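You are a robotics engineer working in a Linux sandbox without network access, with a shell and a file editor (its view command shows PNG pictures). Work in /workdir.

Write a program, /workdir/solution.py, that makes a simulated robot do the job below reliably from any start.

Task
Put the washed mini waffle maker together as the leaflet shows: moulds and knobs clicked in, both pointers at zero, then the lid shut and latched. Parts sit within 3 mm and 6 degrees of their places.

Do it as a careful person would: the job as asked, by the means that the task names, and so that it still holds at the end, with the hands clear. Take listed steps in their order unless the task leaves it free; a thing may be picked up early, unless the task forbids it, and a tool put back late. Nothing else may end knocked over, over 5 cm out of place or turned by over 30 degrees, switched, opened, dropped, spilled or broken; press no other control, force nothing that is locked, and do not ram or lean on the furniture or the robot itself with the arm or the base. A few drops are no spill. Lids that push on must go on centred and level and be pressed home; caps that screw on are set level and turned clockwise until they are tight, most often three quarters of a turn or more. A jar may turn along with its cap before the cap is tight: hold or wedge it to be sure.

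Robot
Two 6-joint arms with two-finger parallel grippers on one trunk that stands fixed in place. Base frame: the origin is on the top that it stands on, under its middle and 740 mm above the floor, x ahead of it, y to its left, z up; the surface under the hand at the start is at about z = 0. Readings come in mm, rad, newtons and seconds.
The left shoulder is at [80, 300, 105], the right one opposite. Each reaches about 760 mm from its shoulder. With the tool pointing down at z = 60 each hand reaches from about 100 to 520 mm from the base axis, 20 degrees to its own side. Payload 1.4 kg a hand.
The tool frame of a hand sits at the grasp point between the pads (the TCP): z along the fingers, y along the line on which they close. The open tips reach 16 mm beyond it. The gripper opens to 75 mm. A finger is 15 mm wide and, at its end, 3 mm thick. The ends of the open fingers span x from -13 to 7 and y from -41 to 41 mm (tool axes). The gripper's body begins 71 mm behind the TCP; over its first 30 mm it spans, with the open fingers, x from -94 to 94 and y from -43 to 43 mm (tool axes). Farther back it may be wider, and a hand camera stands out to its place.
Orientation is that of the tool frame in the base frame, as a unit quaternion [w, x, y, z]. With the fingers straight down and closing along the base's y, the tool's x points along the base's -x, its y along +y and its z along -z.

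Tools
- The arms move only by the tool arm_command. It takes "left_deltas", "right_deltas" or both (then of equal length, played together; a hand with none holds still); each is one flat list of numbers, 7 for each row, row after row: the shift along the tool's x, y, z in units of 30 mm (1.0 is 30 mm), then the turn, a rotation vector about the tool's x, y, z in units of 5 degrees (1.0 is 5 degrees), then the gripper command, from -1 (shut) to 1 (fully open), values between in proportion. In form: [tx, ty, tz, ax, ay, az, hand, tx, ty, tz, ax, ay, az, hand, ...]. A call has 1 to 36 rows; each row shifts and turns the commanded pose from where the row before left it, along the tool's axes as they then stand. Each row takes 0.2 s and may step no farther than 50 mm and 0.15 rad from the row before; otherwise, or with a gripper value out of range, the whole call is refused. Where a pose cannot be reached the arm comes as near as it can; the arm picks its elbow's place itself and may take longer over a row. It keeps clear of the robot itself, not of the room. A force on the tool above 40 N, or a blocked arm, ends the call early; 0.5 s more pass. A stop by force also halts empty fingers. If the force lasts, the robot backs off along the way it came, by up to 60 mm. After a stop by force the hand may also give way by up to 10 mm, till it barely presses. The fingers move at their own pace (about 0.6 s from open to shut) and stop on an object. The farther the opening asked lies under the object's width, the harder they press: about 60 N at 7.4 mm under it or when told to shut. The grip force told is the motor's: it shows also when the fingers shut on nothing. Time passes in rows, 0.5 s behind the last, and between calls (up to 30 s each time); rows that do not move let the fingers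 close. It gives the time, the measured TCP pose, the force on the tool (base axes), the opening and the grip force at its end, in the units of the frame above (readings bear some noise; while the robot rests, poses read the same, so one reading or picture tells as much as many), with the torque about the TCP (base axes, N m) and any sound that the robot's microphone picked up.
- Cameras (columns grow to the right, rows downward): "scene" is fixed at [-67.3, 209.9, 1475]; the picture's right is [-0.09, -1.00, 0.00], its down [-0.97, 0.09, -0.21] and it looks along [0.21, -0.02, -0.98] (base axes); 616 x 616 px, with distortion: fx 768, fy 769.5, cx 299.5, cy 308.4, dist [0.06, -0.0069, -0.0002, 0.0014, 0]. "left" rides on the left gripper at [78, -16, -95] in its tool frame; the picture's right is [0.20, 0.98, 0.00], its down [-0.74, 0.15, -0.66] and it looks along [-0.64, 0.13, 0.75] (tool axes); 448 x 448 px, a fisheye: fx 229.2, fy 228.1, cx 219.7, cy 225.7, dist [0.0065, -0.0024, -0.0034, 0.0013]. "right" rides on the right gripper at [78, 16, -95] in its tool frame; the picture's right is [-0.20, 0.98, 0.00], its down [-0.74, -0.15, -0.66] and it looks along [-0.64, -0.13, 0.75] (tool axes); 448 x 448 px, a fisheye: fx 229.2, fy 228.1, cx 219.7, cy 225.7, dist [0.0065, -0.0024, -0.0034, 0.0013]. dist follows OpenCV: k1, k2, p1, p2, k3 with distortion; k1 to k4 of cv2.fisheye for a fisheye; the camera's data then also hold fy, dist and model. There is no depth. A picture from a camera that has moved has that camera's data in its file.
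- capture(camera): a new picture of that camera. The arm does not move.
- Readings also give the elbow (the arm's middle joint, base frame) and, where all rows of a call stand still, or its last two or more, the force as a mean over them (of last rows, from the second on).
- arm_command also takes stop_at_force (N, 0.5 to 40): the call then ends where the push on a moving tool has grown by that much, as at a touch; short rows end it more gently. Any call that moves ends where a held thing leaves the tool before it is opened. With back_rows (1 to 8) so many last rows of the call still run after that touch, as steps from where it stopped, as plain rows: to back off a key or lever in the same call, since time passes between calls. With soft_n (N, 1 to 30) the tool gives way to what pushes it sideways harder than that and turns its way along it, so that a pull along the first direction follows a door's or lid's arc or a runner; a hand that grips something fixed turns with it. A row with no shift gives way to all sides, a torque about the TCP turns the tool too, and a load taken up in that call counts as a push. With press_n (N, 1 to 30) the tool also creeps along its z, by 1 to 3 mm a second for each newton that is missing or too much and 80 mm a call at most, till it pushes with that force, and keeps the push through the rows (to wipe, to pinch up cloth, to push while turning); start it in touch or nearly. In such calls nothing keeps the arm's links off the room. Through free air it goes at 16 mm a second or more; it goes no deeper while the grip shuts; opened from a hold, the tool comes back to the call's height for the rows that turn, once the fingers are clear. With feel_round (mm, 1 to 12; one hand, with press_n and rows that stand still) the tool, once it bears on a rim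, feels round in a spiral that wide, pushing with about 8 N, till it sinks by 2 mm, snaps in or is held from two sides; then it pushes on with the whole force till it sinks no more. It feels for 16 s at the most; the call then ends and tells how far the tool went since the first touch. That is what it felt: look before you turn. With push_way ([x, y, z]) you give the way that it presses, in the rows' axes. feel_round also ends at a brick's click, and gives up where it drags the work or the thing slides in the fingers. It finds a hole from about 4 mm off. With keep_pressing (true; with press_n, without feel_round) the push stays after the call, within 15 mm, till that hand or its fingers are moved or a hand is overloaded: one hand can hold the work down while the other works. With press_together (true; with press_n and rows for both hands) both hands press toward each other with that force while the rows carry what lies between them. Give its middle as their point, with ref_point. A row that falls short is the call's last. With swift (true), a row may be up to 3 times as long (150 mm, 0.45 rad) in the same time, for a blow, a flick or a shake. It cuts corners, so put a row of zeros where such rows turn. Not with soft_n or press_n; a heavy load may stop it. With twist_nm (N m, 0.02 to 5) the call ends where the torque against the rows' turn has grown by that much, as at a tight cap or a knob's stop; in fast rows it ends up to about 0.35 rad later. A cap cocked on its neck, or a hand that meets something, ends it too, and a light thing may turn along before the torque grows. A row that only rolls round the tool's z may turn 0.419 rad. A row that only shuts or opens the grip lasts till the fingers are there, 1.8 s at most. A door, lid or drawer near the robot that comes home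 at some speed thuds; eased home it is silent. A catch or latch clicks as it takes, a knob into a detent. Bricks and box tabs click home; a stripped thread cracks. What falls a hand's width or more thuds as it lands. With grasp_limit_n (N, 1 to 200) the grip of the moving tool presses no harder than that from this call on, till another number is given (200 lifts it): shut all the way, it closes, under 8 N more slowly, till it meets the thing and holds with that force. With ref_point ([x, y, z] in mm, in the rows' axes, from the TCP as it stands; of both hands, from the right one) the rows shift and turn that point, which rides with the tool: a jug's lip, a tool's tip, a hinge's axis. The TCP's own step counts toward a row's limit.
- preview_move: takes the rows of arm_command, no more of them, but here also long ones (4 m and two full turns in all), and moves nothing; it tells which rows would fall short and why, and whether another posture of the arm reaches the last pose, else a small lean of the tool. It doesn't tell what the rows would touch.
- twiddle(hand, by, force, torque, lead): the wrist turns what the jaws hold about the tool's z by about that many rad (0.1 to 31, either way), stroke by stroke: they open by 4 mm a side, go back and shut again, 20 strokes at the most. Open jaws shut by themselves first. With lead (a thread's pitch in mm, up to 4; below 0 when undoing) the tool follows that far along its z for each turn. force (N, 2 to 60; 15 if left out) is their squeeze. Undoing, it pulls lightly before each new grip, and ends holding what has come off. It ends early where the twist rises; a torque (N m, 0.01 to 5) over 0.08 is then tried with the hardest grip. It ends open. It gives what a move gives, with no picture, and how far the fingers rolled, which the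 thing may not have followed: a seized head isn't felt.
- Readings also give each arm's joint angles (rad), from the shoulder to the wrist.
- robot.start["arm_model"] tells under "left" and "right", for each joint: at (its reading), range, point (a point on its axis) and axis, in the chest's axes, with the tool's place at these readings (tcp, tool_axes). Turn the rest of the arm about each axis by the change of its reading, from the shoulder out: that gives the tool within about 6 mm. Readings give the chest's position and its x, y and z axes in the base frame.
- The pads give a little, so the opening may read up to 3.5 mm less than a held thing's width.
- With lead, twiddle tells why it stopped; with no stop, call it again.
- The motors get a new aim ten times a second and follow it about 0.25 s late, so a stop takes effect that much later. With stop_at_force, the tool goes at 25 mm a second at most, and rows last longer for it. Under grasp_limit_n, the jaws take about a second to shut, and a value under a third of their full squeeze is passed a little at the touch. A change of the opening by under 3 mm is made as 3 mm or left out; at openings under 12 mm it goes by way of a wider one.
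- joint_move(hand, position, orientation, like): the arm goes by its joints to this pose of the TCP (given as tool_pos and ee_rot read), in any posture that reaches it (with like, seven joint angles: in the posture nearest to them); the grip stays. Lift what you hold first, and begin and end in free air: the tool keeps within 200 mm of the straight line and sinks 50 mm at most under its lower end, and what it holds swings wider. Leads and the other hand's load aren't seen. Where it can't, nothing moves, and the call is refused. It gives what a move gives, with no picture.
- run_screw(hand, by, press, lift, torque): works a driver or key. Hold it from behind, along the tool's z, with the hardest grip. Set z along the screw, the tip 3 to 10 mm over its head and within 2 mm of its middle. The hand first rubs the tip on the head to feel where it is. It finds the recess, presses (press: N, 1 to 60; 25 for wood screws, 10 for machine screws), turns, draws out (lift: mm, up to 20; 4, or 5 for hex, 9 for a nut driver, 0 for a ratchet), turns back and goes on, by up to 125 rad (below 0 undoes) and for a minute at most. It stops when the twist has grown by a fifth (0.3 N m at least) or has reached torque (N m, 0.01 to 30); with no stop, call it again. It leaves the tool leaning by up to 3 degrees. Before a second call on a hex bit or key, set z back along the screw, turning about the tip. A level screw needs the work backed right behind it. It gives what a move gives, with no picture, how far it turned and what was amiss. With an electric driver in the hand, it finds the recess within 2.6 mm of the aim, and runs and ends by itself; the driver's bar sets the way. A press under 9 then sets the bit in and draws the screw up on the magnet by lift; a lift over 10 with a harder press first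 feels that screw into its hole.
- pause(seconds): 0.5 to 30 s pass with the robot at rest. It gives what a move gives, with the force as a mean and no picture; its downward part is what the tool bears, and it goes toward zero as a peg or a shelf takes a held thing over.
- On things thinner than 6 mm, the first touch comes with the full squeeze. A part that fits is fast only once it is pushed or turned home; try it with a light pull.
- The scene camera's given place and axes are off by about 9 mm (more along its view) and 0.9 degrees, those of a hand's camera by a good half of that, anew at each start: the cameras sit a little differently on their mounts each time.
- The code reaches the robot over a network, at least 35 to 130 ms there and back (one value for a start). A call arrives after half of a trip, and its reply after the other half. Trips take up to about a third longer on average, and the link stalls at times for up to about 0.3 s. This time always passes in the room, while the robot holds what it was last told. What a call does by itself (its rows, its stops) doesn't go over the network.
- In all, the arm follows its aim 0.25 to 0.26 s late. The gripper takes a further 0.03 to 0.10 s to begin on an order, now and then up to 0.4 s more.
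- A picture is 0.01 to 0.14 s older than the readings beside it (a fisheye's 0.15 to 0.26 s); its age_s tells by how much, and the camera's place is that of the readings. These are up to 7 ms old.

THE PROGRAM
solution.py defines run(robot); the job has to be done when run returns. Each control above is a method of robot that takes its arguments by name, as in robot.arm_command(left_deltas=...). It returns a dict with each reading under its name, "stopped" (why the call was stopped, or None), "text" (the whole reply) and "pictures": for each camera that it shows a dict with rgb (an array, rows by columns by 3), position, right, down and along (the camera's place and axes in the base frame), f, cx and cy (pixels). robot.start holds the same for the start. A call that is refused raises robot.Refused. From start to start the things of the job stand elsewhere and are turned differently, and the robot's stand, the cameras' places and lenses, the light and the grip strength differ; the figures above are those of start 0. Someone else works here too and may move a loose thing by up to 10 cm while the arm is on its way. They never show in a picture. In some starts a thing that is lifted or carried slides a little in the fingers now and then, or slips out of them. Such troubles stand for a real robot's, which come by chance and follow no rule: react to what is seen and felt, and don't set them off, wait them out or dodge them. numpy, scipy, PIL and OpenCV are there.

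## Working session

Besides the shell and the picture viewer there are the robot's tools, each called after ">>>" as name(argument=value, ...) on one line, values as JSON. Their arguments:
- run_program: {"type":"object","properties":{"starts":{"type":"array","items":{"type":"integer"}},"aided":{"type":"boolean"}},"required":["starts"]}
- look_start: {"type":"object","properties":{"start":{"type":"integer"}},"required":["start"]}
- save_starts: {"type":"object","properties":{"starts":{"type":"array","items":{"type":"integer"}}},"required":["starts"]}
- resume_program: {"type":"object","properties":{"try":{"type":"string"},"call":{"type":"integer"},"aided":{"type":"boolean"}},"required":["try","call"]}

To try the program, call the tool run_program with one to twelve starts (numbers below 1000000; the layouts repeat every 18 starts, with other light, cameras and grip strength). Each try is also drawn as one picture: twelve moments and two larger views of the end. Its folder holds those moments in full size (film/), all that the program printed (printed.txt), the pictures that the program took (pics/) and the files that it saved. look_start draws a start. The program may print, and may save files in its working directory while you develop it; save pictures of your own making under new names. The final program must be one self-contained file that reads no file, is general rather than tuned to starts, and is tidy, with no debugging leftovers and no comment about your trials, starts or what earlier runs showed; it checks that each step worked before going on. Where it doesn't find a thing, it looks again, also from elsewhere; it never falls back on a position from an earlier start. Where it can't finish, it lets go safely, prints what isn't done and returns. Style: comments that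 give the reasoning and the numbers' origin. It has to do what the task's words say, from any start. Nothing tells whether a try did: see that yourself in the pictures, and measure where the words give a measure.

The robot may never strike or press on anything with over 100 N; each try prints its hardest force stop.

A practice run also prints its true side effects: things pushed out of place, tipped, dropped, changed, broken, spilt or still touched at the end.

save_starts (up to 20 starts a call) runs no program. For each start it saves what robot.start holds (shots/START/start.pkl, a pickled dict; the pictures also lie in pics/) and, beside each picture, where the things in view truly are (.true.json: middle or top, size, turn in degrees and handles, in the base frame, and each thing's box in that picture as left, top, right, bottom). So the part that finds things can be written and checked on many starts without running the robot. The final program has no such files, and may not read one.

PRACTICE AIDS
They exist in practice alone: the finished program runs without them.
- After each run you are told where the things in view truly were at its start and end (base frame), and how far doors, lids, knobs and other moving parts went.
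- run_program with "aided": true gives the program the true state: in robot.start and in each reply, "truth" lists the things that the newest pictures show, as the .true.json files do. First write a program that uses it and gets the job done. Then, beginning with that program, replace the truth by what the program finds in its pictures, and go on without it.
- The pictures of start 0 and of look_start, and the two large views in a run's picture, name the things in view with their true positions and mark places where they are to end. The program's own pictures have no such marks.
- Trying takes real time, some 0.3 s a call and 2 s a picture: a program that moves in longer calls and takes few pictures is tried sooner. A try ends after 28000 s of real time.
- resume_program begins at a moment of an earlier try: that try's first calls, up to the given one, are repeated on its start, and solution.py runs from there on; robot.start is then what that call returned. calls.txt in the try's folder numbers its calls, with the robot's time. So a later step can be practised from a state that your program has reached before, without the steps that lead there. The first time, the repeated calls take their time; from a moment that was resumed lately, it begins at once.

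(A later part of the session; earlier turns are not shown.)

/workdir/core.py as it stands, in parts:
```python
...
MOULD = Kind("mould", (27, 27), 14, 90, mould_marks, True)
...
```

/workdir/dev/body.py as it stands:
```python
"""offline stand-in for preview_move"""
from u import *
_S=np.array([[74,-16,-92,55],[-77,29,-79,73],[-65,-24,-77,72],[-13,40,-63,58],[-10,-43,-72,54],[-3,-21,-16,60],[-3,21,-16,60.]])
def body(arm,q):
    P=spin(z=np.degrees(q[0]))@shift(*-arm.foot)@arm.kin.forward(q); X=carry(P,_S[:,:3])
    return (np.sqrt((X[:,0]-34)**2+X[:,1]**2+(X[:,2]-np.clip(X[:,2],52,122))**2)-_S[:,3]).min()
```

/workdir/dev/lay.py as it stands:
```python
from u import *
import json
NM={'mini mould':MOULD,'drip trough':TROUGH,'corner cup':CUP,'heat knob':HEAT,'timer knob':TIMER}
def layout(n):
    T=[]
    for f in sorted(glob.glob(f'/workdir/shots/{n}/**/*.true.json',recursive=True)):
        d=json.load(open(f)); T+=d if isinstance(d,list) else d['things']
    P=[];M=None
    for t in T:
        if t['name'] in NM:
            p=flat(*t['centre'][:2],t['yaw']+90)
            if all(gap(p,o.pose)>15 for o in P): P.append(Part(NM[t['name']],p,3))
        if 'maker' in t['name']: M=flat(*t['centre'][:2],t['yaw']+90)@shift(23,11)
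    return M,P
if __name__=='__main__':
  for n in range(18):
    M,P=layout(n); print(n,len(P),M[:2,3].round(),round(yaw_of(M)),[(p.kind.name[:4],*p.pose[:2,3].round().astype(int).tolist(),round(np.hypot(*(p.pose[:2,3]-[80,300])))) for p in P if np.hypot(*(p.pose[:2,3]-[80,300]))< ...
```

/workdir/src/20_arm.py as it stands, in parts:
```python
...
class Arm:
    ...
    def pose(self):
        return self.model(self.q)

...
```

>>> run_program(starts=[121,122,123,124,125,126,127,128,129,130,131,132])

```text
start 121: the program ran to its end; ended at 1395 s after 724 calls; force stops 0; side effects: none; picture: runs/044_start121/film.png
truly, at the start (base frame, mm): mini waffle maker middle [396.0, 391.0, 28.0], turned -88.0 degrees; drip trough middle [180.0, 344.0, 8.0], turned -113.0 degrees; drip trough middle [284.0, 183.0, 8.0], turned -72.0 degrees; corner cup middle [184.0, 229.0, 8.0], turned -86.0 degrees; corner cup middle [253.0, 261.0, 8.0], turned -89.0 degrees; corner cup middle [307.0, 100.0, 8.0], turned -89.0 degrees; corner cup middle [392.0, 91.0, 8.0], turned -59.0 degrees; mini mould middle [153.0, 27.0, 7.0], turned -110.0 degrees; mini mould middle [258.0, -86.0, 7.0], turned -86.0 degrees; mini mould middle [324.0, -7.0, 7.0], turned -93.0 degrees; mini mould middle [343.0, -85.0, 7.0], turned -83.0 degrees; mini mould middle [429.0, -16.0, 7.0], turned -93.0 degrees; mini mould middle [419.0, -96.0, 7.0], turned -91.0 degrees; mini mould middle [592.0, -29.0, 7.0], turned -126.0 degrees; mini mould middle [495.0, -90.0, 7.0], turned -85.0 degrees; heat knob middle [220.0, 62.0, 9.0], turned -88.0 degrees
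truly, at the end (base frame, mm): mini waffle maker middle [398.0, 382.0, 28.0], turned -90.0 degrees; drip trough middle [338.0, 390.0, 44.0], turned -90.0 degrees; corner cup middle [337.0, 448.0, 44.0], turned -103.0 degrees; corner cup middle [339.0, 332.0, 44.0], turned -84.0 degrees; heat knob middle [292.0, 437.0, 46.0], turned -88.0 degrees; timer knob middle [292.0, 343.0, 46.0], turned -90.0 degrees; raspberry middle [403.0, -270.0, 14.0], turned 63.0 degrees; raspberry middle [353.0, -270.0, 14.0], turned -78.0 degrees; blueberry middle [453.0, -270.0, 12.0], turned 94.0 degrees; blueberry middle [403.0, -221.0, 12.0], turned 0.0 degrees; raspberry middle [353.0, -221.0, 14.0], turned -31.0 degrees; fruit dish middle [378.0, -221.0, 6.0], turned -90.0 degrees; blueberry middle [453.0, -221.0, 12.0], turned 141.0 degrees; raspberry middle [303.0, -270.0, 14.0], turned 141.0 degrees; raspberry middle [303.0, -221.0, 14.0], turned -172.0 degrees; blueberry middle [403.0, -172.0, 12.0], turned 47.0 degrees
Done: all parts seated, lid shut and latched.

start 122: the program ran to its end; ended at 1548 s after 768 calls; force stops 2, the hardest at 40 N; side effects: none; picture: runs/044_start122/film.png
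truly, at the start (base frame, mm): mini waffle maker middle [391.0, 471.0, 28.0], turned -90.0 degrees; drip trough middle [167.0, 386.0, 8.0], turned -78.0 degrees; drip trough middle [263.0, 252.0, 8.0], turned -81.0 degrees; corner cup middle [221.0, 405.0, 8.0], turned -70.0 degrees; corner cup middle [201.0, 315.0, 8.0], turned -119.0 degrees; corner cup middle [332.0, 154.0, 8.0], turned -80.0 degrees; corner cup middle [534.0, 141.0, 8.0], turned -106.0 degrees; mini mould middle [142.0, 183.0, 7.0], turned -77.0 degrees; mini mould middle [144.0, 80.0, 7.0], turned -105.0 degrees; mini mould middle [278.0, 80.0, 7.0], turned -91.0 degrees; mini mould middle [305.0, 9.0, 7.0], turned -88.0 degrees; mini mould middle [423.0, 116.0, 7.0], turned -82.0 degrees; mini mould middle [421.0, 0.0, 7.0], turned -94.0 degrees; mini mould middle [633.0, 125.0, 7.0], turned -84.0 degrees; mini mould middle [539.0, 4.0, 7.0], turned -85.0 degrees; heat knob middle [227.0, 178.0, 9.0], turned -55.0 degrees
truly, at the end (base frame, mm): mini waffle maker middle [391.0, 470.0, 28.0], turned -90.0 degrees; drip trough middle [331.0, 478.0, 44.0], turned 90.0 degrees; corner cup middle [331.0, 420.0, 44.0], turned -21.0 degrees; corner cup middle [331.0, 537.0, 44.0], turned -18.0 degrees; heat knob middle [285.0, 525.0, 46.0], turned -90.0 degrees; timer knob middle [285.0, 431.0, 46.0], turned -91.0 degrees; big waffle middle [358.0, -410.0, 19.0], turned -90.0 degrees; raspberry middle [403.0, -170.0, 14.0], turned 63.0 degrees; raspberry middle [353.0, -170.0, 14.0], turned -78.0 degrees; breakfast plate middle [358.0, -410.0, 8.0], turned -90.0 degrees; blueberry middle [453.0, -170.0, 12.0], turned 94.0 degrees; raspberry middle [303.0, -170.0, 14.0], turned 141.0 degrees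; blueberry middle [403.0, -121.0, 12.0], turned 0.0 degrees; raspberry middle [353.0, -121.0, 14.0], turned -31.0 degrees; fruit dish middle [378.0, -121.0, 6.0], turned -90.0 degrees; blueberry middle [453.0, -121.0, 12.0], turned 141.0 degrees
Trying again: the arm was stopped: stopped in row 12 (left hand): the held thing left the tool; the commanded pose is now the measured one
Trying again: the arm was stopped: stopped in row 7 (left hand): the held thing left the tool; the commanded pose is now the measured one
Trying again: the arm was stopped: stopped in row 7 (left hand): the held thing left the tool; the commanded pose is now the measured one
Done: all parts seated, lid shut and latched.

start 123: the program ran to its end; ended at 1616 s after 839 calls; force stops 2, the hardest at 40 N; side effects: none; picture: runs/044_start123/film.png
truly, at the start (base frame, mm): mini waffle maker middle [352.0, 510.0, 28.0], turned -84.0 degrees; drip trough middle [168.0, 452.0, 8.0], turned -83.0 degrees; drip trough middle [263.0, 247.0, 8.0], turned -92.0 degrees; corner cup middle [175.0, 386.0, 8.0], turned -84.0 degrees; corner cup middle [326.0, 122.0, 8.0], turned -110.0 degrees; corner cup middle [473.0, 158.0, 8.0], turned -74.0 degrees; mini mould middle [156.0, 132.0, 7.0], turned -91.0 degrees; mini mould middle [216.0, 8.0, 7.0], turned -55.0 degrees; mini mould middle [400.0, 195.0, 7.0], turned -110.0 degrees; mini mould middle [315.0, 41.0, 7.0], turned -99.0 degrees; mini mould middle [421.0, 90.0, 7.0], turned -96.0 degrees; mini mould middle [409.0, 3.0, 7.0], turned -81.0 degrees; mini mould middle [509.0, 79.0, 7.0], turned -85.0 degrees; mini mould middle [612.0, 3.0, 7.0], turned -119.0 degrees; heat knob middle [154.0, 250.0,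 9.0], turned -119.0 degrees; timer knob middle [251.0, 146.0, 9.0], turned -119.0 degrees
truly, at the end (base frame, mm): mini waffle maker middle [360.0, 474.0, 28.0], turned -92.0 degrees; drip trough middle [300.0, 484.0, 44.0], turned -92.0 degrees; corner cup middle [301.0, 542.0, 44.0], turned 156.0 degrees; corner cup middle [299.0, 426.0, 44.0], turned 63.0 degrees; heat knob middle [255.0, 532.0, 46.0], turned -90.0 degrees; timer knob middle [253.0, 438.0, 46.0], turned -91.0 degrees; big waffle middle [358.0, -410.0, 19.0], turned -90.0 degrees; raspberry middle [403.0, -170.0, 14.0], turned 63.0 degrees; raspberry middle [353.0, -170.0, 14.0], turned -78.0 degrees; breakfast plate middle [358.0, -410.0, 8.0], turned -90.0 degrees; blueberry middle [453.0, -170.0, 12.0], turned 94.0 degrees; raspberry middle [303.0, -170.0, 14.0], turned 141.0 degrees; blueberry middle [403.0, -121.0, 12.0], turned 0.0 degrees; raspberry middle [353.0, -121.0, 14.0], turned -31.0 degrees; fruit dish middle [378.0, -121.0, 6.0], turned -90.0 degrees; blueberry middle [453.0, -121.0, 12.0], turned 141.0 degrees
Trying again: the arm was stopped: stopped in row 6 (left hand): the held thing left the tool; the commanded pose is now the measured one
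Done: all parts seated, lid shut and latched.

start 124: the program ran to its end; ended at 1425 s after 724 calls; force stops 1, the hardest at 40 N; side effects: none; picture: runs/044_start124/film.png
truly, at the start (base frame, mm): mini waffle maker middle [391.0, 408.0, 28.0], turned -92.0 degrees; drip trough middle [213.0, 355.0, 8.0], turned -102.0 degrees; drip trough middle [265.0, 199.0, 8.0], turned -92.0 degrees; corner cup middle [304.0, 124.0, 8.0], turned -94.0 degrees; corner cup middle [237.0, 135.0, 8.0], turned -88.0 degrees; corner cup middle [323.0, 60.0, 8.0], turned -95.0 degrees; corner cup middle [521.0, 79.0, 8.0], turned -86.0 degrees; mini mould middle [135.0, 34.0, 7.0], turned -72.0 degrees; mini mould middle [225.0, -7.0, 7.0], turned -89.0 degrees; mini mould middle [339.0, -16.0, 7.0], turned -81.0 degrees; mini mould middle [337.0, -101.0, 7.0], turned -91.0 degrees; mini mould middle [431.0, -14.0, 7.0], turned -85.0 degrees; mini mould middle [412.0, -99.0, 7.0], turned -79.0 degrees; mini mould middle [403.0, 70.0, 7.0], turned -58.0 degrees; mini mould middle [562.0, -50.0, 7.0], turned -104.0 degrees; heat knob middle [117.0, 176.0, 9.0], turned -118.0 degrees
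truly, at the end (base frame, mm): mini waffle maker middle [390.0, 382.0, 28.0], turned -92.0 degrees; drip trough middle [331.0, 393.0, 44.0], turned -92.0 degrees; corner cup middle [329.0, 335.0, 44.0], turned -6.0 degrees; corner cup middle [333.0, 451.0, 44.0], turned -40.0 degrees; mini mould middle [378.0, 356.0, 43.0], turned -2.0 degrees; heat knob middle [286.0, 441.0, 46.0], turned -92.0 degrees; timer knob middle [283.0, 347.0, 46.0], turned -92.0 degrees; raspberry middle [403.0, -270.0, 14.0], turned 63.0 degrees; raspberry middle [353.0, -270.0, 14.0], turned -78.0 degrees; blueberry middle [453.0, -270.0, 12.0], turned 94.0 degrees; blueberry middle [403.0, -221.0, 12.0], turned 0.0 degrees; raspberry middle [353.0, -221.0, 14.0], turned -31.0 degrees; fruit dish middle [378.0, -221.0, 6.0], turned -90.0 degrees; blueberry middle [453.0, -221.0, 12.0], turned 141.0 degrees; raspberry middle [303.0, -270.0, 14.0], turned 141.0 degrees; raspberry middle [303.0, -221.0, 14.0], turned -172.0 degrees
Trying again: the drip trough has shifted in the fingers
Done: all parts seated, lid shut and latched.

start 125: the program ran to its end; ended at 1233 s after 533 calls; force stops 0; side effects: none; picture: runs/044_start125/film.png
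truly, at the start (base frame, mm): mini waffle maker middle [381.0, 409.0, 28.0], turned -85.0 degrees; drip trough middle [275.0, 254.0, 8.0], turned -87.0 degrees; drip trough middle [270.0, 133.0, 8.0], turned -96.0 degrees; corner cup middle [183.0, 214.0, 8.0], turned -122.0 degrees; corner cup middle [175.0, 96.0, 8.0], turned -98.0 degrees; corner cup middle [440.0, 93.0, 8.0], turned -122.0 degrees; corner cup middle [365.0, 115.0, 8.0], turned -100.0 degrees; mini mould middle [182.0, -14.0, 7.0], turned -79.0 degrees; mini mould middle [170.0, -112.0, 7.0], turned -68.0 degrees; mini mould middle [341.0, -16.0, 7.0], turned -102.0 degrees; mini mould middle [333.0, -96.0, 7.0], turned -90.0 degrees; mini mould middle [421.0, 15.0, 7.0], turned -93.0 degrees; mini mould middle [414.0, -95.0, 7.0], turned -83.0 degrees; mini mould middle [546.0, -13.0, 7.0], turned -85.0 degrees; mini mould middle [642.0, -68.0, 7.0], turned -112.0 degrees; heat knob middle [224.0, 55.0, 9.0], turned -111.0 degrees
truly, at the end (base frame, mm): mini waffle maker middle [390.0, 382.0, 28.0], turned -92.0 degrees; drip trough middle [289.0, 251.0, 8.0], turned -85.0 degrees; drip trough middle [270.0, 133.0, 8.0], turned -96.0 degrees; corner cup middle [183.0, 214.0, 8.0], turned -122.0 degrees; corner cup middle [175.0, 96.0, 8.0], turned -98.0 degrees; corner cup middle [445.0, 89.0, 8.0], turned -127.0 degrees; corner cup middle [336.0, 87.0, 8.0], turned -101.0 degrees; mini mould middle [374.0, 242.0, 43.0], turned -2.0 degrees; mini mould middle [448.0, 353.0, 43.0], turned -92.0 degrees; mini mould middle [378.0, 356.0, 43.0], turned -2.0 degrees; mini mould middle [380.0, 426.0, 43.0], turned -92.0 degrees; mini mould middle [444.0, 239.0, 43.0], turned -2.0 degrees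; mini mould middle [442.0, 169.0, 43.0], turned -91.0 degrees; mini mould middle [642.0, -68.0, 7.0], turned -112.0 degrees; heat knob middle [224.0, 55.0, 9.0], turned -111.0 degrees; timer knob middle [287.0, 69.0, 9.0], turned -101.0 degrees
Stopped: a mould could not be put into its seat
Not done: mould (1) not seated, drip trough (2) not seated, corner cup (4) not seated, heat knob (1) not seated, timer knob (1) not seated, lid not shut, lid not latched

start 126: the program ran to its end; ended at 1359 s after 661 calls; force stops 1, the hardest at 40 N; side effects: maker lid is still touched; picture: runs/044_start126/film.png
truly, at the start (base frame, mm): mini waffle maker middle [382.0, 513.0, 28.0], turned -92.0 degrees; drip trough middle [260.0, 326.0, 8.0], turned -91.0 degrees; drip trough middle [153.0, 271.0, 8.0], turned -58.0 degrees; corner cup middle [180.0, 443.0, 8.0], turned -62.0 degrees; corner cup middle [256.0, 239.0, 8.0], turned -72.0 degrees; corner cup middle [358.0, 185.0, 8.0], turned -87.0 degrees; corner cup middle [485.0, 183.0, 8.0], turned -100.0 degrees; mini mould middle [132.0, 112.0, 7.0], turned -80.0 degrees; mini mould middle [239.0, 34.0, 7.0], turned -120.0 degrees; mini mould middle [416.0, 185.0, 7.0], turned -95.0 degrees; mini mould middle [339.0, 13.0, 7.0], turned -100.0 degrees; mini mould middle [380.0, 90.0, 7.0], turned -81.0 degrees; mini mould middle [418.0, 4.0, 7.0], turned -90.0 degrees; mini mould middle [532.0, 89.0, 7.0], turned -96.0 degrees; mini mould middle [520.0, 10.0, 7.0], turned -98.0 degrees; heat knob middle [312.0, 207.0, 9.0], turned -92.0 degrees
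truly, at the end (base frame, mm): mini waffle maker middle [347.0, 503.0, 28.0], turned -77.0 degrees; drip trough middle [450.0, 536.0, 44.0], turned 103.0 degrees; drip trough middle [287.0, 498.0, 44.0], turned -77.0 degrees; corner cup middle [437.0, 593.0, 44.0], turned -102.0 degrees; corner cup middle [273.0, 554.0, 44.0], turned -83.0 degrees; mini mould middle [423.0, 435.0, 178.0], turned 13.0 degrees; mini mould middle [410.0, 490.0, 43.0], turned -77.0 degrees; mini mould middle [395.0, 559.0, 43.0], turned 103.0 degrees; mini mould middle [342.0, 475.0, 43.0], turned -77.0 degrees; mini mould middle [327.0, 543.0, 43.0], turned -77.0 degrees; mini mould middle [424.0, 431.0, 108.0], turned 98.0 degrees; mini mould middle [356.0, 415.0, 108.0], turned 13.0 degrees; mini mould middle [355.0, 419.0, 178.0], turned 94.0 degrees; heat knob middle [231.0, 534.0, 46.0], turned -80.0 degrees; waffle maker lid middle [394.0, 403.0, 145.0], turned to 86.6 degrees (shut 0.0, open 180.0); raspberry middle [403.0, -170.0, 14.0], turned 63.0 degrees
truly, parts that move: waffle maker lid turns from 0 (shut) to 180 (open) degrees: 86.6 at the start, 86.6 to 86.6 on the way, 86.6 at the end
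Trying again: the arm was stopped: stopped in row 7 (left hand): the held thing left the tool; the commanded pose is now the measured one
Trying again: the arm was stopped: stopped in row 8 (left hand): the held thing left the tool; the commanded pose is now the measured one
Trying again: the arm was stopped: stopped in row 3 (left hand): the held thing left the tool; the commanded pose is now the measured one
Trying again: the arm was stopped: stopped in row 19 (left hand): the arm was blocked (hand on something outside); the commanded pose is now the measured one
Trying again: the arm was stopped: stopped in row 13 (left hand): the arm was blocked (hand on something outside); the commanded pose is now the measured one
Trying again: the arm was stopped: stopped in row 13 (left hand): the arm was blocked (hand on something outside); the commanded pose is now the measured one
Trying again: the arm was stopped: stopped in row 13 (left hand): the arm was blocked (hand on something outside); the commanded pose is now the measured one
Trying again: the arm was stopped: stopped in row 13 (left hand): the arm was blocked (hand on something outside); the commanded pose is now the measured one
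Trying again: the arm was stopped: stopped in row 13 (left hand): the arm was blocked (hand on something outside); the commanded pose is now the measured one
Stopped: the lid could not be shut and latched
Stopped: the arm was stopped: stopped in row 18 (left hand): the arm was blocked (hand on something outside); the commanded pose is now the measured one
Not done: lid not latched

start 127: the program ran to its end; ended at 964 s after 376 calls; force stops 1, the hardest at 40 N; side effects: none; picture: runs/044_start127/film.png
truly, at the start (base frame, mm): mini waffle maker middle [385.0, 391.0, 28.0], turned -82.0 degrees; drip trough middle [183.0, 321.0, 8.0], turned -114.0 degrees; drip trough middle [144.0, 179.0, 8.0], turned -58.0 degrees; corner cup middle [246.0, 198.0, 8.0], turned -52.0 degrees; corner cup middle [215.0, 124.0, 8.0], turned -80.0 degrees; corner cup middle [330.0, 63.0, 8.0], turned -72.0 degrees; corner cup middle [481.0, 59.0, 8.0], turned -103.0 degrees; mini mould middle [157.0, -10.0, 7.0], turned -73.0 degrees; mini mould middle [254.0, -66.0, 7.0], turned -101.0 degrees; mini mould middle [338.0, -6.0, 7.0], turned -92.0 degrees; mini mould middle [343.0, -83.0, 7.0], turned -83.0 degrees; mini mould middle [420.0, 85.0, 7.0], turned -85.0 degrees; mini mould middle [431.0, -62.0, 7.0], turned -97.0 degrees; mini mould middle [527.0, -16.0, 7.0], turned -94.0 degrees; mini mould middle [591.0, -110.0, 7.0], turned -110.0 degrees; heat knob middle [166.0, 90.0, 9.0], turned -110.0 degrees
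truly, at the end (base frame, mm): mini waffle maker middle [385.0, 391.0, 28.0], turned -82.0 degrees; drip trough middle [183.0, 321.0, 8.0], turned -114.0 degrees; drip trough middle [144.0, 179.0, 8.0], turned -58.0 degrees; corner cup middle [215.0, 124.0, 8.0], turned -80.0 degrees; corner cup middle [330.0, 63.0, 8.0], turned -72.0 degrees; corner cup middle [481.0, 59.0, 8.0], turned -103.0 degrees; mini mould middle [437.0, 442.0, 43.0], turned 7.0 degrees; mini mould middle [368.0, 433.0, 43.0], turned 8.0 degrees; mini mould middle [447.0, 373.0, 43.0], turned -82.0 degrees; mini mould middle [377.0, 363.0, 43.0], turned 8.0 degrees; mini mould middle [471.0, 190.0, 43.0], turned 8.0 degrees; mini mould middle [462.0, 260.0, 43.0], turned -82.0 degrees; mini mould middle [392.0, 250.0, 43.0], turned -82.0 degrees; mini mould middle [525.0, -82.0, 7.0], turned -120.0 degrees; heat knob middle [166.0, 90.0, 9.0], turned -110.0 degrees; timer knob middle [281.0, 96.0, 9.0], turned -92.0 degrees
Trying again: the arm was stopped: stopped in row 6 (left hand): the held thing left the tool; the commanded pose is now the measured one
Stopped: a mould could not be put into its seat
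Not done: mould (1) not seated, drip trough (2) not seated, corner cup (4) not seated, heat knob (1) not seated, timer knob (1) not seated, lid not shut, lid not latched

start 128: the program ran to its end; ended at 1563 s after 796 calls; force stops 1, the hardest at 40 N; side effects: none; picture: runs/044_start128/film.png
truly, at the start (base frame, mm): mini waffle maker middle [359.0, 398.0, 28.0], turned -81.0 degrees; drip trough middle [169.0, 285.0, 8.0], turned -91.0 degrees; drip trough middle [275.0, 162.0, 8.0], turned -74.0 degrees; corner cup middle [206.0, 182.0, 8.0], turned -66.0 degrees; corner cup middle [123.0, 168.0, 8.0], turned -78.0 degrees; corner cup middle [330.0, 85.0, 8.0], turned -94.0 degrees; corner cup middle [491.0, 65.0, 8.0], turned -102.0 degrees; mini mould middle [140.0, 70.0, 7.0], turned -105.0 degrees; mini mould middle [136.0, -92.0, 7.0], turned -105.0 degrees; mini mould middle [334.0, -15.0, 7.0], turned -93.0 degrees; mini mould middle [249.0, -17.0, 7.0], turned -78.0 degrees; mini mould middle [422.0, 87.0, 7.0], turned -64.0 degrees; mini mould middle [384.0, -99.0, 7.0], turned -103.0 degrees; mini mould middle [567.0, 3.0, 7.0], turned -105.0 degrees; mini mould middle [464.0, -44.0, 7.0], turned -94.0 degrees; heat knob middle [230.0, 94.0, 9.0], turned -95.0 degrees
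truly, at the end (base frame, mm): mini waffle maker middle [372.0, 375.0, 28.0], turned -93.0 degrees; drip trough middle [313.0, 386.0, 44.0], turned 88.0 degrees; corner cup middle [310.0, 327.0, 44.0], turned -83.0 degrees; corner cup middle [315.0, 444.0, 44.0], turned -54.0 degrees; heat knob middle [269.0, 435.0, 46.0], turned -91.0 degrees; timer knob middle [265.0, 341.0, 46.0], turned -92.0 degrees; raspberry middle [403.0, -270.0, 14.0], turned 63.0 degrees; raspberry middle [353.0, -270.0, 14.0], turned -78.0 degrees; blueberry middle [453.0, -270.0, 12.0], turned 94.0 degrees; blueberry middle [403.0, -221.0, 12.0], turned 0.0 degrees; raspberry middle [353.0, -221.0, 14.0], turned -31.0 degrees; fruit dish middle [378.0, -221.0, 6.0], turned -90.0 degrees; blueberry middle [453.0, -221.0, 12.0], turned 141.0 degrees; raspberry middle [303.0, -270.0, 14.0], turned 141.0 degrees; raspberry middle [303.0, -221.0, 14.0], turned -172.0 degrees; blueberry middle [403.0, -172.0, 12.0], turned 47.0 degrees
Trying again: the drip trough is not seen under the hand
Trying again: the corner cup does not sit right
Done: all parts seated, lid shut and latched.

start 129: the program ran to its end; ended at 1502 s after 761 calls; force stops 0; side effects: none; picture: runs/044_start129/film.png
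truly, at the start (base frame, mm): mini waffle maker middle [389.0, 508.0, 28.0], turned -93.0 degrees; drip trough middle [265.0, 339.0, 8.0], turned -80.0 degrees; drip trough middle [163.0, 243.0, 8.0], turned -107.0 degrees; corner cup middle [174.0, 451.0, 8.0], turned -64.0 degrees; corner cup middle [223.0, 263.0, 8.0], turned -51.0 degrees; corner cup middle [260.0, 204.0, 8.0], turned -85.0 degrees; corner cup middle [383.0, 216.0, 8.0], turned -79.0 degrees; mini mould middle [145.0, 125.0, 7.0], turned -98.0 degrees; mini mould middle [223.0, 61.0, 7.0], turned -93.0 degrees; mini mould middle [325.0, 80.0, 7.0], turned -91.0 degrees; mini mould middle [334.0, 1.0, 7.0], turned -90.0 degrees; mini mould middle [402.0, 94.0, 7.0], turned -81.0 degrees; mini mould middle [410.0, 2.0, 7.0], turned -93.0 degrees; mini mould middle [501.0, 81.0, 7.0], turned -78.0 degrees; mini mould middle [606.0, 11.0, 7.0], turned -73.0 degrees; heat knob middle [331.0, 168.0, 9.0], turned -61.0 degrees
truly, at the end (base frame, mm): mini waffle maker middle [389.0, 478.0, 28.0], turned -93.0 degrees; drip trough middle [330.0, 491.0, 44.0], turned -93.0 degrees; corner cup middle [326.0, 433.0, 44.0], turned -8.0 degrees; corner cup middle [332.0, 548.0, 44.0], turned -87.0 degrees; heat knob middle [286.0, 540.0, 46.0], turned -93.0 degrees; timer knob middle [281.0, 446.0, 46.0], turned -94.0 degrees; big waffle middle [358.0, -410.0, 19.0], turned -90.0 degrees; raspberry middle [403.0, -170.0, 14.0], turned 63.0 degrees; raspberry middle [353.0, -170.0, 14.0], turned -78.0 degrees; breakfast plate middle [358.0, -410.0, 8.0], turned -90.0 degrees; blueberry middle [453.0, -170.0, 12.0], turned 94.0 degrees; raspberry middle [303.0, -170.0, 14.0], turned 141.0 degrees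; blueberry middle [403.0, -121.0, 12.0], turned 0.0 degrees; raspberry middle [353.0, -121.0, 14.0], turned -31.0 degrees; fruit dish middle [378.0, -121.0, 6.0], turned -90.0 degrees; blueberry middle [453.0, -121.0, 12.0], turned 141.0 degrees
Done: all parts seated, lid shut and latched.

start 130: the program ran to its end; ended at 1564 s after 741 calls; force stops 2, the hardest at 40 N; side effects: none; picture: runs/044_start130/film.png
truly, at the start (base frame, mm): mini waffle maker middle [390.0, 415.0, 28.0], turned -87.0 degrees; drip trough middle [274.0, 220.0, 8.0], turned -91.0 degrees; drip trough middle [281.0, 134.0, 8.0], turned -98.0 degrees; corner cup middle [202.0, 230.0, 8.0], turned -65.0 degrees; corner cup middle [225.0, 130.0, 8.0], turned -58.0 degrees; corner cup middle [442.0, 109.0, 8.0], turned -97.0 degrees; corner cup middle [411.0, 35.0, 8.0], turned -91.0 degrees; mini mould middle [166.0, 36.0, 7.0], turned -93.0 degrees; mini mould middle [155.0, -100.0, 7.0], turned -117.0 degrees; mini mould middle [258.0, -9.0, 7.0], turned -70.0 degrees; mini mould middle [272.0, -102.0, 7.0], turned -91.0 degrees; mini mould middle [430.0, -26.0, 7.0], turned -88.0 degrees; mini mould middle [408.0, -99.0, 7.0], turned -84.0 degrees; mini mould middle [553.0, -19.0, 7.0], turned -93.0 degrees; mini mould middle [518.0, -97.0, 7.0], turned -102.0 degrees; heat knob middle [356.0, 1.0, 9.0], turned -66.0 degrees
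truly, at the end (base frame, mm): mini waffle maker middle [402.0, 357.0, 28.0], turned -93.0 degrees; drip trough middle [342.0, 368.0, 44.0], turned -93.0 degrees; corner cup middle [345.0, 427.0, 44.0], turned 11.0 degrees; corner cup middle [339.0, 311.0, 44.0], turned 177.0 degrees; mini mould middle [459.0, 328.0, 43.0], turned -2.0 degrees; heat knob middle [298.0, 418.0, 46.0], turned -92.0 degrees; timer knob middle [294.0, 324.0, 46.0], turned -93.0 degrees; raspberry middle [403.0, -270.0, 14.0], turned 63.0 degrees; raspberry middle [353.0, -270.0, 14.0], turned -78.0 degrees; blueberry middle [453.0, -270.0, 12.0], turned 94.0 degrees; blueberry middle [403.0, -221.0, 12.0], turned 0.0 degrees; raspberry middle [353.0, -221.0, 14.0], turned -31.0 degrees; fruit dish middle [378.0, -221.0, 6.0], turned -90.0 degrees; blueberry middle [453.0, -221.0, 12.0], turned 141.0 degrees; raspberry middle [303.0, -270.0, 14.0], turned 141.0 degrees; raspberry middle [303.0, -221.0, 14.0], turned -172.0 degrees
Trying again: the arm was stopped: stopped in row 6 (left hand): the held thing left the tool; the commanded pose is now the measured one
Done: all parts seated, lid shut and latched.

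start 131: the program ran to its end; ended at 1825 s after 854 calls; force stops 0; side effects: none; picture: runs/044_start131/film.png
truly, at the start (base frame, mm): mini waffle maker middle [361.0, 416.0, 28.0], turned -87.0 degrees; drip trough middle [176.0, 295.0, 8.0], turned -116.0 degrees; drip trough middle [267.0, 146.0, 8.0], turned -86.0 degrees; corner cup middle [254.0, 212.0, 8.0], turned -77.0 degrees; corner cup middle [207.0, 219.0, 8.0], turned -102.0 degrees; corner cup middle [340.0, 63.0, 8.0], turned -117.0 degrees; corner cup middle [423.0, 133.0, 8.0], turned -86.0 degrees; mini mould middle [151.0, -4.0, 7.0], turned -99.0 degrees; mini mould middle [258.0, -98.0, 7.0], turned -93.0 degrees; mini mould middle [240.0, -19.0, 7.0], turned -100.0 degrees; mini mould middle [340.0, -102.0, 7.0], turned -89.0 degrees; mini mould middle [410.0, 50.0, 7.0], turned -111.0 degrees; mini mould middle [428.0, -63.0, 7.0], turned -96.0 degrees; mini mould middle [607.0, 3.0, 7.0], turned -82.0 degrees; mini mould middle [529.0, -82.0, 7.0], turned -105.0 degrees; heat knob middle [190.0, 160.0, 9.0], turned -73.0 degrees
truly, at the end (base frame, mm): mini waffle maker middle [367.0, 383.0, 28.0], turned -92.0 degrees; drip trough middle [307.0, 393.0, 44.0], turned -92.0 degrees; corner cup middle [309.0, 451.0, 44.0], turned -38.0 degrees; corner cup middle [305.0, 335.0, 44.0], turned -13.0 degrees; heat knob middle [263.0, 442.0, 46.0], turned -92.0 degrees; timer knob middle [260.0, 348.0, 46.0], turned -92.0 degrees; raspberry middle [403.0, -270.0, 14.0], turned 63.0 degrees; raspberry middle [353.0, -270.0, 14.0], turned -78.0 degrees; blueberry middle [453.0, -270.0, 12.0], turned 94.0 degrees; blueberry middle [403.0, -221.0, 12.0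], turned 0.0 degrees; raspberry middle [353.0, -221.0, 14.0], turned -31.0 degrees; fruit dish middle [378.0, -221.0, 6.0], turned -90.0 degrees; blueberry middle [453.0, -221.0, 12.0], turned 141.0 degrees; raspberry middle [303.0, -270.0, 14.0], turned 141.0 degrees; raspberry middle [303.0, -221.0, 14.0], turned -172.0 degrees; blueberry middle [403.0, -172.0, 12.0], turned 47.0 degrees
Trying again: the mould is not seen under the hand
Trying again: the arm was stopped: stopped in row 6 (left hand): the held thing left the tool; the commanded pose is now the measured one
Done: all parts seated, lid shut and latched.

start 132: the program ran to its end; ended at 1435 s after 707 calls; force stops 2, the hardest at 40 N; side effects: none; picture: runs/044_start132/film.png
truly, at the start (base frame, mm): mini waffle maker middle [382.0, 488.0, 28.0], turned -92.0 degrees; drip trough middle [185.0, 434.0, 8.0], turned -89.0 degrees; drip trough middle [146.0, 312.0, 8.0], turned -88.0 degrees; corner cup middle [226.0, 325.0, 8.0], turned -70.0 degrees; corner cup middle [163.0, 203.0, 8.0], turned -56.0 degrees; corner cup middle [257.0, 243.0, 8.0], turned -62.0 degrees; corner cup middle [485.0, 194.0, 8.0], turned -94.0 degrees; mini mould middle [264.0, 93.0, 7.0], turned -90.0 degrees; mini mould middle [132.0, 120.0, 7.0], turned -101.0 degrees; mini mould middle [409.0, 163.0, 7.0], turned -99.0 degrees; mini mould middle [327.0, 10.0, 7.0], turned -82.0 degrees; mini mould middle [383.0, 86.0, 7.0], turned -94.0 degrees; mini mould middle [415.0, 8.0, 7.0], turned -93.0 degrees; mini mould middle [495.0, 99.0, 7.0], turned -87.0 degrees; mini mould middle [584.0, 63.0, 7.0], turned -76.0 degrees; heat knob middle [229.0, 187.0, 9.0], turned -72.0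 degrees
truly, at the end (base frame, mm): mini waffle maker middle [381.0, 471.0, 28.0], turned -92.0 degrees; drip trough middle [322.0, 482.0, 44.0], turned -92.0 degrees; corner cup middle [323.0, 540.0, 44.0], turned -160.0 degrees; corner cup middle [320.0, 424.0, 44.0], turned 67.0 degrees; heat knob middle [277.0, 530.0, 46.0], turned -91.0 degrees; timer knob middle [274.0, 436.0, 46.0], turned -91.0 degrees; raspberry middle [403.0, -170.0, 14.0], turned 63.0 degrees; big waffle middle [358.0, -410.0, 19.0], turned -90.0 degrees; raspberry middle [353.0, -170.0, 14.0], turned -78.0 degrees; breakfast plate middle [358.0, -410.0, 8.0], turned -90.0 degrees; blueberry middle [453.0, -170.0, 12.0], turned 94.0 degrees; raspberry middle [303.0, -170.0, 14.0], turned 141.0 degrees; blueberry middle [403.0, -121.0, 12.0], turned 0.0 degrees; raspberry middle [353.0, -121.0, 14.0], turned -31.0 degrees; fruit dish middle [378.0, -121.0, 6.0], turned -90.0 degrees; blueberry middle [453.0, -121.0, 12.0], turned 141.0 degrees
Done: all parts seated, lid shut and latched.
```

View /workdir/runs/044_start126/film.png

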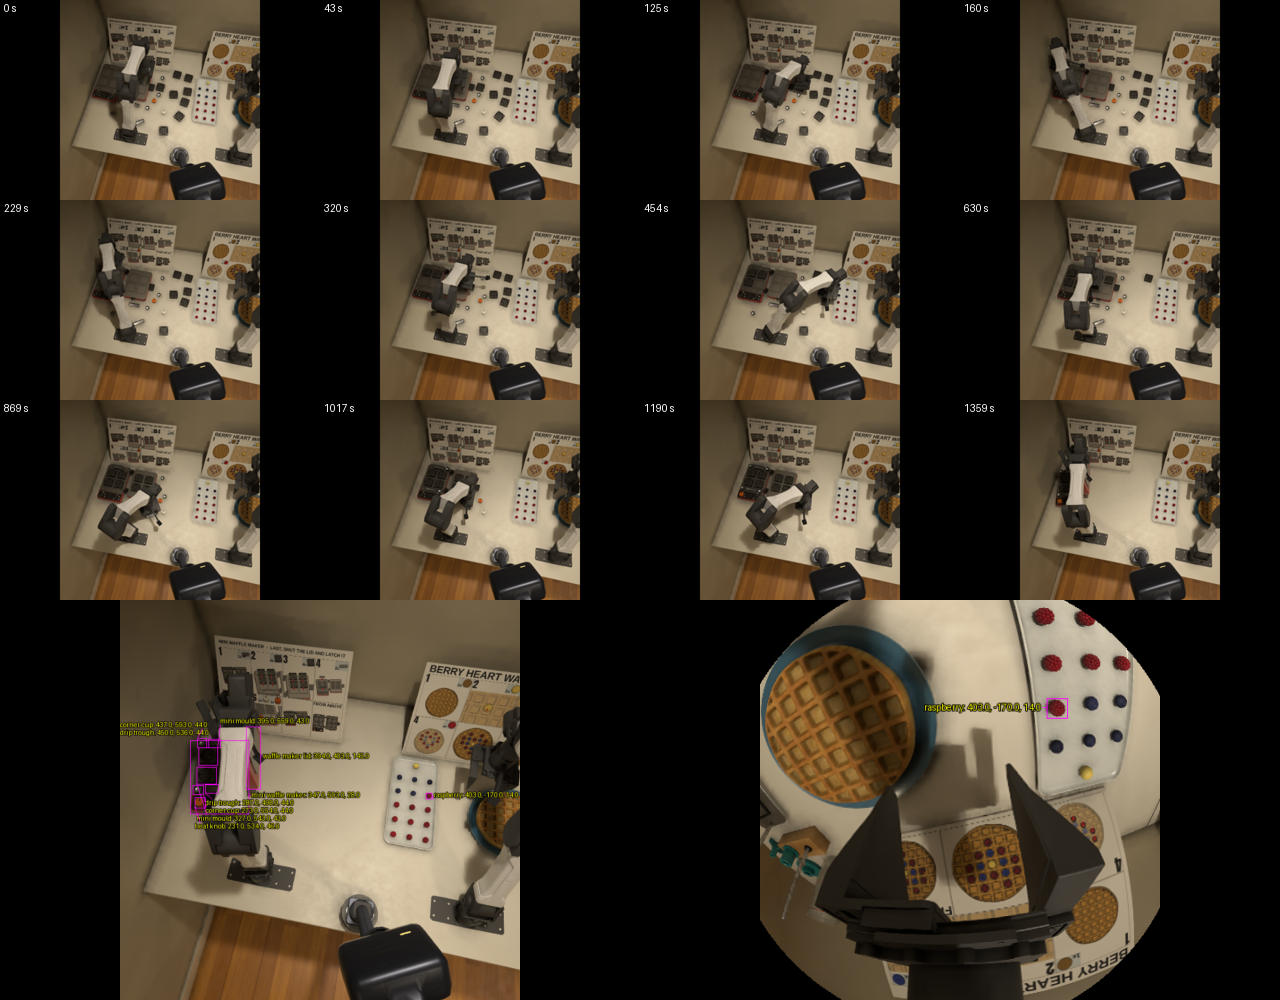

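```bash
cd /workdir; ls runs/044_start126 runs/044_start126/film; ls runs/044_start126/pics | tail -5; tail -75 runs/044_start126/calls.txt | awk '{printf "%s:%s:%s ", $1,$2,substr($4,1,3)}'
```

```text
runs/044_start126:
calls.txt
film
film.png
pics
printed.txt
solution.py

runs/044_start126/film:
00_0s.png
01_43s.png
02_125s.png
03_160s.png
04_229s.png
05_320s.png
06_454s.png
07_630s.png
08_869s.png
09_1017s.png
10_1190s.png
11_1359s.png
667_left.png
669_left.json
669_left.png
671_left.json
671_left.png
587:1214.3:arm 588:1215.9:arm 589:1217.4:arm 590:1218.8:arm 591:1219.8:arm 592:1220.8:arm 593:1221.7:arm 594:1222.5:joi 595:1222.6:cap 596:1223.7:arm 597:1227.1:arm 598:1227.2:cap 599:1231.1:arm 600:1231.1:cap 601:1234.6:arm 602:1234.7:cap 603:1238.6:arm 604:1238.7:cap 605:1242.2:arm 606:1242.2:cap 607:1247.4:arm 608:1247.4:cap 609:1254.9:arm 610:1255.0:cap 611:1258.7:arm 612:1258.8:cap 613:1265.0:arm 614:1265.1:cap 615:1269.7:arm 616:1269.8:cap 617:1283.4:arm 618:1283.5:cap 619:1285.9:arm 620:1288.1:arm 621:1290.8:arm 622:1292.0:arm 623:1293.2:arm 624:1294.4:arm 625:1295.6:arm 626:1296.8:arm 627:1297.9:arm 628:1299.6:arm 629:1301.3:arm 630:1303.0:arm 631:1304.6:arm 632:1306.3:arm 633:1308.0:arm 634:1309.2:arm 635:1310.4:arm 636:1312.0:arm 637:1313.2:arm 638:1314.4:arm 639:1315.6:arm 640:1317.6:arm 641:1319.2:arm 642:1320.0:joi 643:1324.9:arm 644:1326.1:arm 645:1326.9:joi 646:1330.5:arm 647:1331.7:arm 648:1332.5:joi 649:1336.2:arm 650:1337.4:arm 651:1338.2:joi 652:1341.8:arm 653:1343.0:arm 654:1343.8:joi 655:1347.5:arm 656:1348.7:arm 657:1349.5:joi 658:1353.2:arm 659:1354.3:arm 660:1355.1:joi 661:1359.2:arm 
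```

```bash
cd /workdir; grep -h "   lid " runs/042_start117/notes.txt | cut -c1-110 | awk 'NR%3==0'; cat > dev/t112.py <<'EOF'
from t43 import *
for n in range(18):
    M,P=layout(n); R=sorted([(round(np.hypot(p.pose[0,3]-60,p.pose[1,3]-300)),round(np.hypot(p.pose[0,3]-60,p.pose[1,3]+300)),*p.pose[:2,3].round()) for p in P if p.kind is MOULD])[::-1]
    print(n,len(R),[tuple(map(int,r)) for r in R[:2]])
EOF
python dev/t112.py
```

```text
535 p106   lid 4.96 a 16.60 r -0.48 x 0.97 [ 4.1 -1.1 -8.9] 42.10
538 p106   lid 3.26 a 35.11 r -0.11 x 1.03 [ 5.3 -0.3 -9.2] 42.10
541 p106   lid 1.30 a 53.94 r -0.05 x 1.26 [ 6.  -1.9 -7.9] 43.30
544 p106   lid 1.27 a 71.88 r -0.97 x -0.65 [ 6.3 -1.6 -6.4] 47.60
547 p106   lid 4.50 a 88.69 r 0.45 x -0.64 [ 4.8 -2.9 -8.6] 49.10
550 p106   lid 4.31 a 106.93 r 2.14 x -0.98 [-2.  -3.7 -6.7] 49.50
553 p106   lid 4.54 a 126.97 r 3.09 x -0.63 [-3.1 -2.5 -3.9] 48.00
556 p106   lid 5.05 a 144.06 r 5.11 x 0.83 [0.1 0.3 2.8] 43.70
559 p106   lid 4.90 a 162.09 r 4.94 x 1.59 [0.6 2.9 3.6] 42.10
562 p106   lid 4.75 a 175.03 r 4.90 x 1.37 [-1.5  4.8  2.6] 42.10
565 p106   lid 4.61 a 179.51 r 4.46 x 1.59 [1.  7.4 1.4] 41.70
0 8 [(544, 555, 520, 10), (517, 612, 532, 89)]
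1 8 [(671, 564, 591, -110), (564, 547, 527, -16)]
2 8 [(588, 591, 567, 3), (531, 478, 464, -44)]
3 8 [(618, 628, 606, 11), (492, 583, 501, 81)]
4 8 [(606, 501, 518, -97), (587, 567, 553, -19)]
5 8 [(622, 625, 607, 3), (605, 517, 529, -82)]
6 8 [(575, 637, 584, 63), (479, 590, 495, 99)]
7 8 [(615, 580, 576, -35), (585, 477, 491, -96)]
8 8 [(605, 595, 580, -10), (556, 639, 572, 82)]
9 8 [(577, 606, 569, 28), (552, 671, 582, 121)]
10 8 [(667, 555, 583, -114), (599, 594, 576, -5)]
11 8 [(599, 692, 625, 100), (529, 604, 537, 71)]
12 8 [(611, 628, 602, 18), (478, 580, 489, 90)]
13 8 [(626, 597, 592, -29), (584, 483, 495, -90)]
14 8 [(599, 713, 633, 125), (563, 567, 539, 4)]
15 8 [(627, 630, 612, 3), (500, 588, 509, 79)]
16 8 [(612, 561, 562, -50), (532, 405, 412, -99)]
17 8 [(689, 627, 642, -68), (578, 564, 546, -13)]
```

```bash
cd /workdir && grep -h "   lid \|lid to\|pinch\|STATE all" runs/042_start108/notes.txt | cut -c1-110 | awk 'NR<8||NR%2==0'; for d in runs/04[12]_start*; do echo -n "$(basename $d): "; grep -h "lid to" $d/notes.txt | cut -d' ' -f3- | tr '\n' ' '; grep -h "   lid " $d/notes.txt | awk '{if($8>m)m=$8; if($NF>w)w=$NF} END{print "rmax",m,"wmax",w}'; done | grep "lid to"
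```

```text
132 p27 pinch 42.00 [-0.8 -1.3 -1.   0.1  0.3 -0.3]
506 p90 pinch 23.80 [ 1.8 -0.6 -1.3 -0.2  0.2 -0.1]
608 p113 STATE all t 1287.50
614 p114 pinch 42.00 [ 0.5 -0.9  0.4 -0.2 -0.2 -0.2]
614 p114 lid to [175.  36.   0.] 4.00 44.00 14.00
615 p114   lid 10.93 a 2.83 r 0.65 x -0.17 [-1.9  0.6 -8.6] 42.00
616 p114   lid 3.56 a 4.99 r 0.51 x 0.05 [ 2.6  0.2 -8.1] 42.00
617 p114   lid 5.04 a 10.58 r -1.02 x 0.07 [ 2.8  0.5 -9.3] 42.00
619 p114   lid 2.00 a 23.53 r -0.38 x -0.96 [ 3.4 -0.1 -9.8] 42.00
621 p114   lid 0.95 a 36.26 r -0.47 x -0.24 [ 2.2 -0.8 -8.6] 42.20
623 p114   lid 2.28 a 47.40 r 0.81 x -0.59 [ 0.8 -1.4 -9.1] 43.80
625 p114   lid 2.89 a 59.16 r -0.20 x -0.62 [ 2.2 -2.3 -8.5] 45.80
627 p114   lid 5.81 a 70.25 r -0.16 x -0.89 [ 2.6 -2.2 -8.4] 46.50
629 p114   lid 2.42 a 83.31 r 0.50 x -1.04 [ -5.1  -2.6 -10.4] 47.20
631 p114   lid 2.69 a 95.35 r 1.03 x -1.25 [-4.2 -3.6 -5.5] 47.50
633 p114   lid 3.47 a 108.78 r 1.99 x 0.08 [-1.9  0.  -1.5] 45.50
635 p114   lid 4.51 a 120.16 r 4.39 x -0.17 [-7.1 -1.6 -4.9] 43.20
637 p114   lid 5.99 a 131.35 r 5.50 x 0.05 [ 0.6 -0.4  4.2] 42.00
639 p114   lid 5.83 a 144.32 r 5.64 x 1.41 [0.9 1.8 4.7] 42.00
641 p114   lid 6.07 a 156.26 r 5.66 x 2.41 [-0.1  2.8  4.7] 42.00
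643 p114   lid 6.55 a 167.76 r 6.09 x 2.92 [0.4 3.5 3.4] 42.00
645 p114   lid 6.37 a 174.75 r 6.08 x 2.74 [-1.9  3.3 -0.4] 42.00
041_start101: lid to [179.  32.   0.] 4.00 44.00 15.99 rmax 4.13 wmax 47.70
041_start105: lid to [177.  34.   0.] 4.00 44.00 18.00 rmax 1.63 wmax 47.80
041_start90: lid to [172.  38.   0.] 4.00 44.00 13.98 rmax 5.28 wmax 47.20
041_start94: lid to [172.  38.   0.] -20.00 38.00 18.00 rmax 5.31 wmax 50.30
041_start99: lid to [177.  34.   0.] 4.00 40.00 13.77 rmax 6.62 wmax 47.10
042_start108: lid to [175.  36.   0.] 4.00 44.00 14.00 rmax 6.09 wmax 47.50
042_start110: lid to [177.  32.   0.] -16.00 32.00 19.98 rmax 5.93 wmax 49.60
042_start111: lid to [175.  36.   0.] 4.00 40.00 14.00 rmax 5.87 wmax 47.50
042_start112: lid to [172.  38.   0.] -20.00 38.00 18.00 rmax 4.82 wmax 49.10
042_start114: lid to [179.  32.   0.] 4.00 40.00 13.98 rmax 4.45 wmax 47.30
042_start117: lid to [180.  28.   0.] -16.00 28.00 18.00 rmax 5.11 wmax 49.50
042_start120: lid to [180.  30.   0.] 4.00 44.00 16.00 rmax 4.00 wmax 47.80
```

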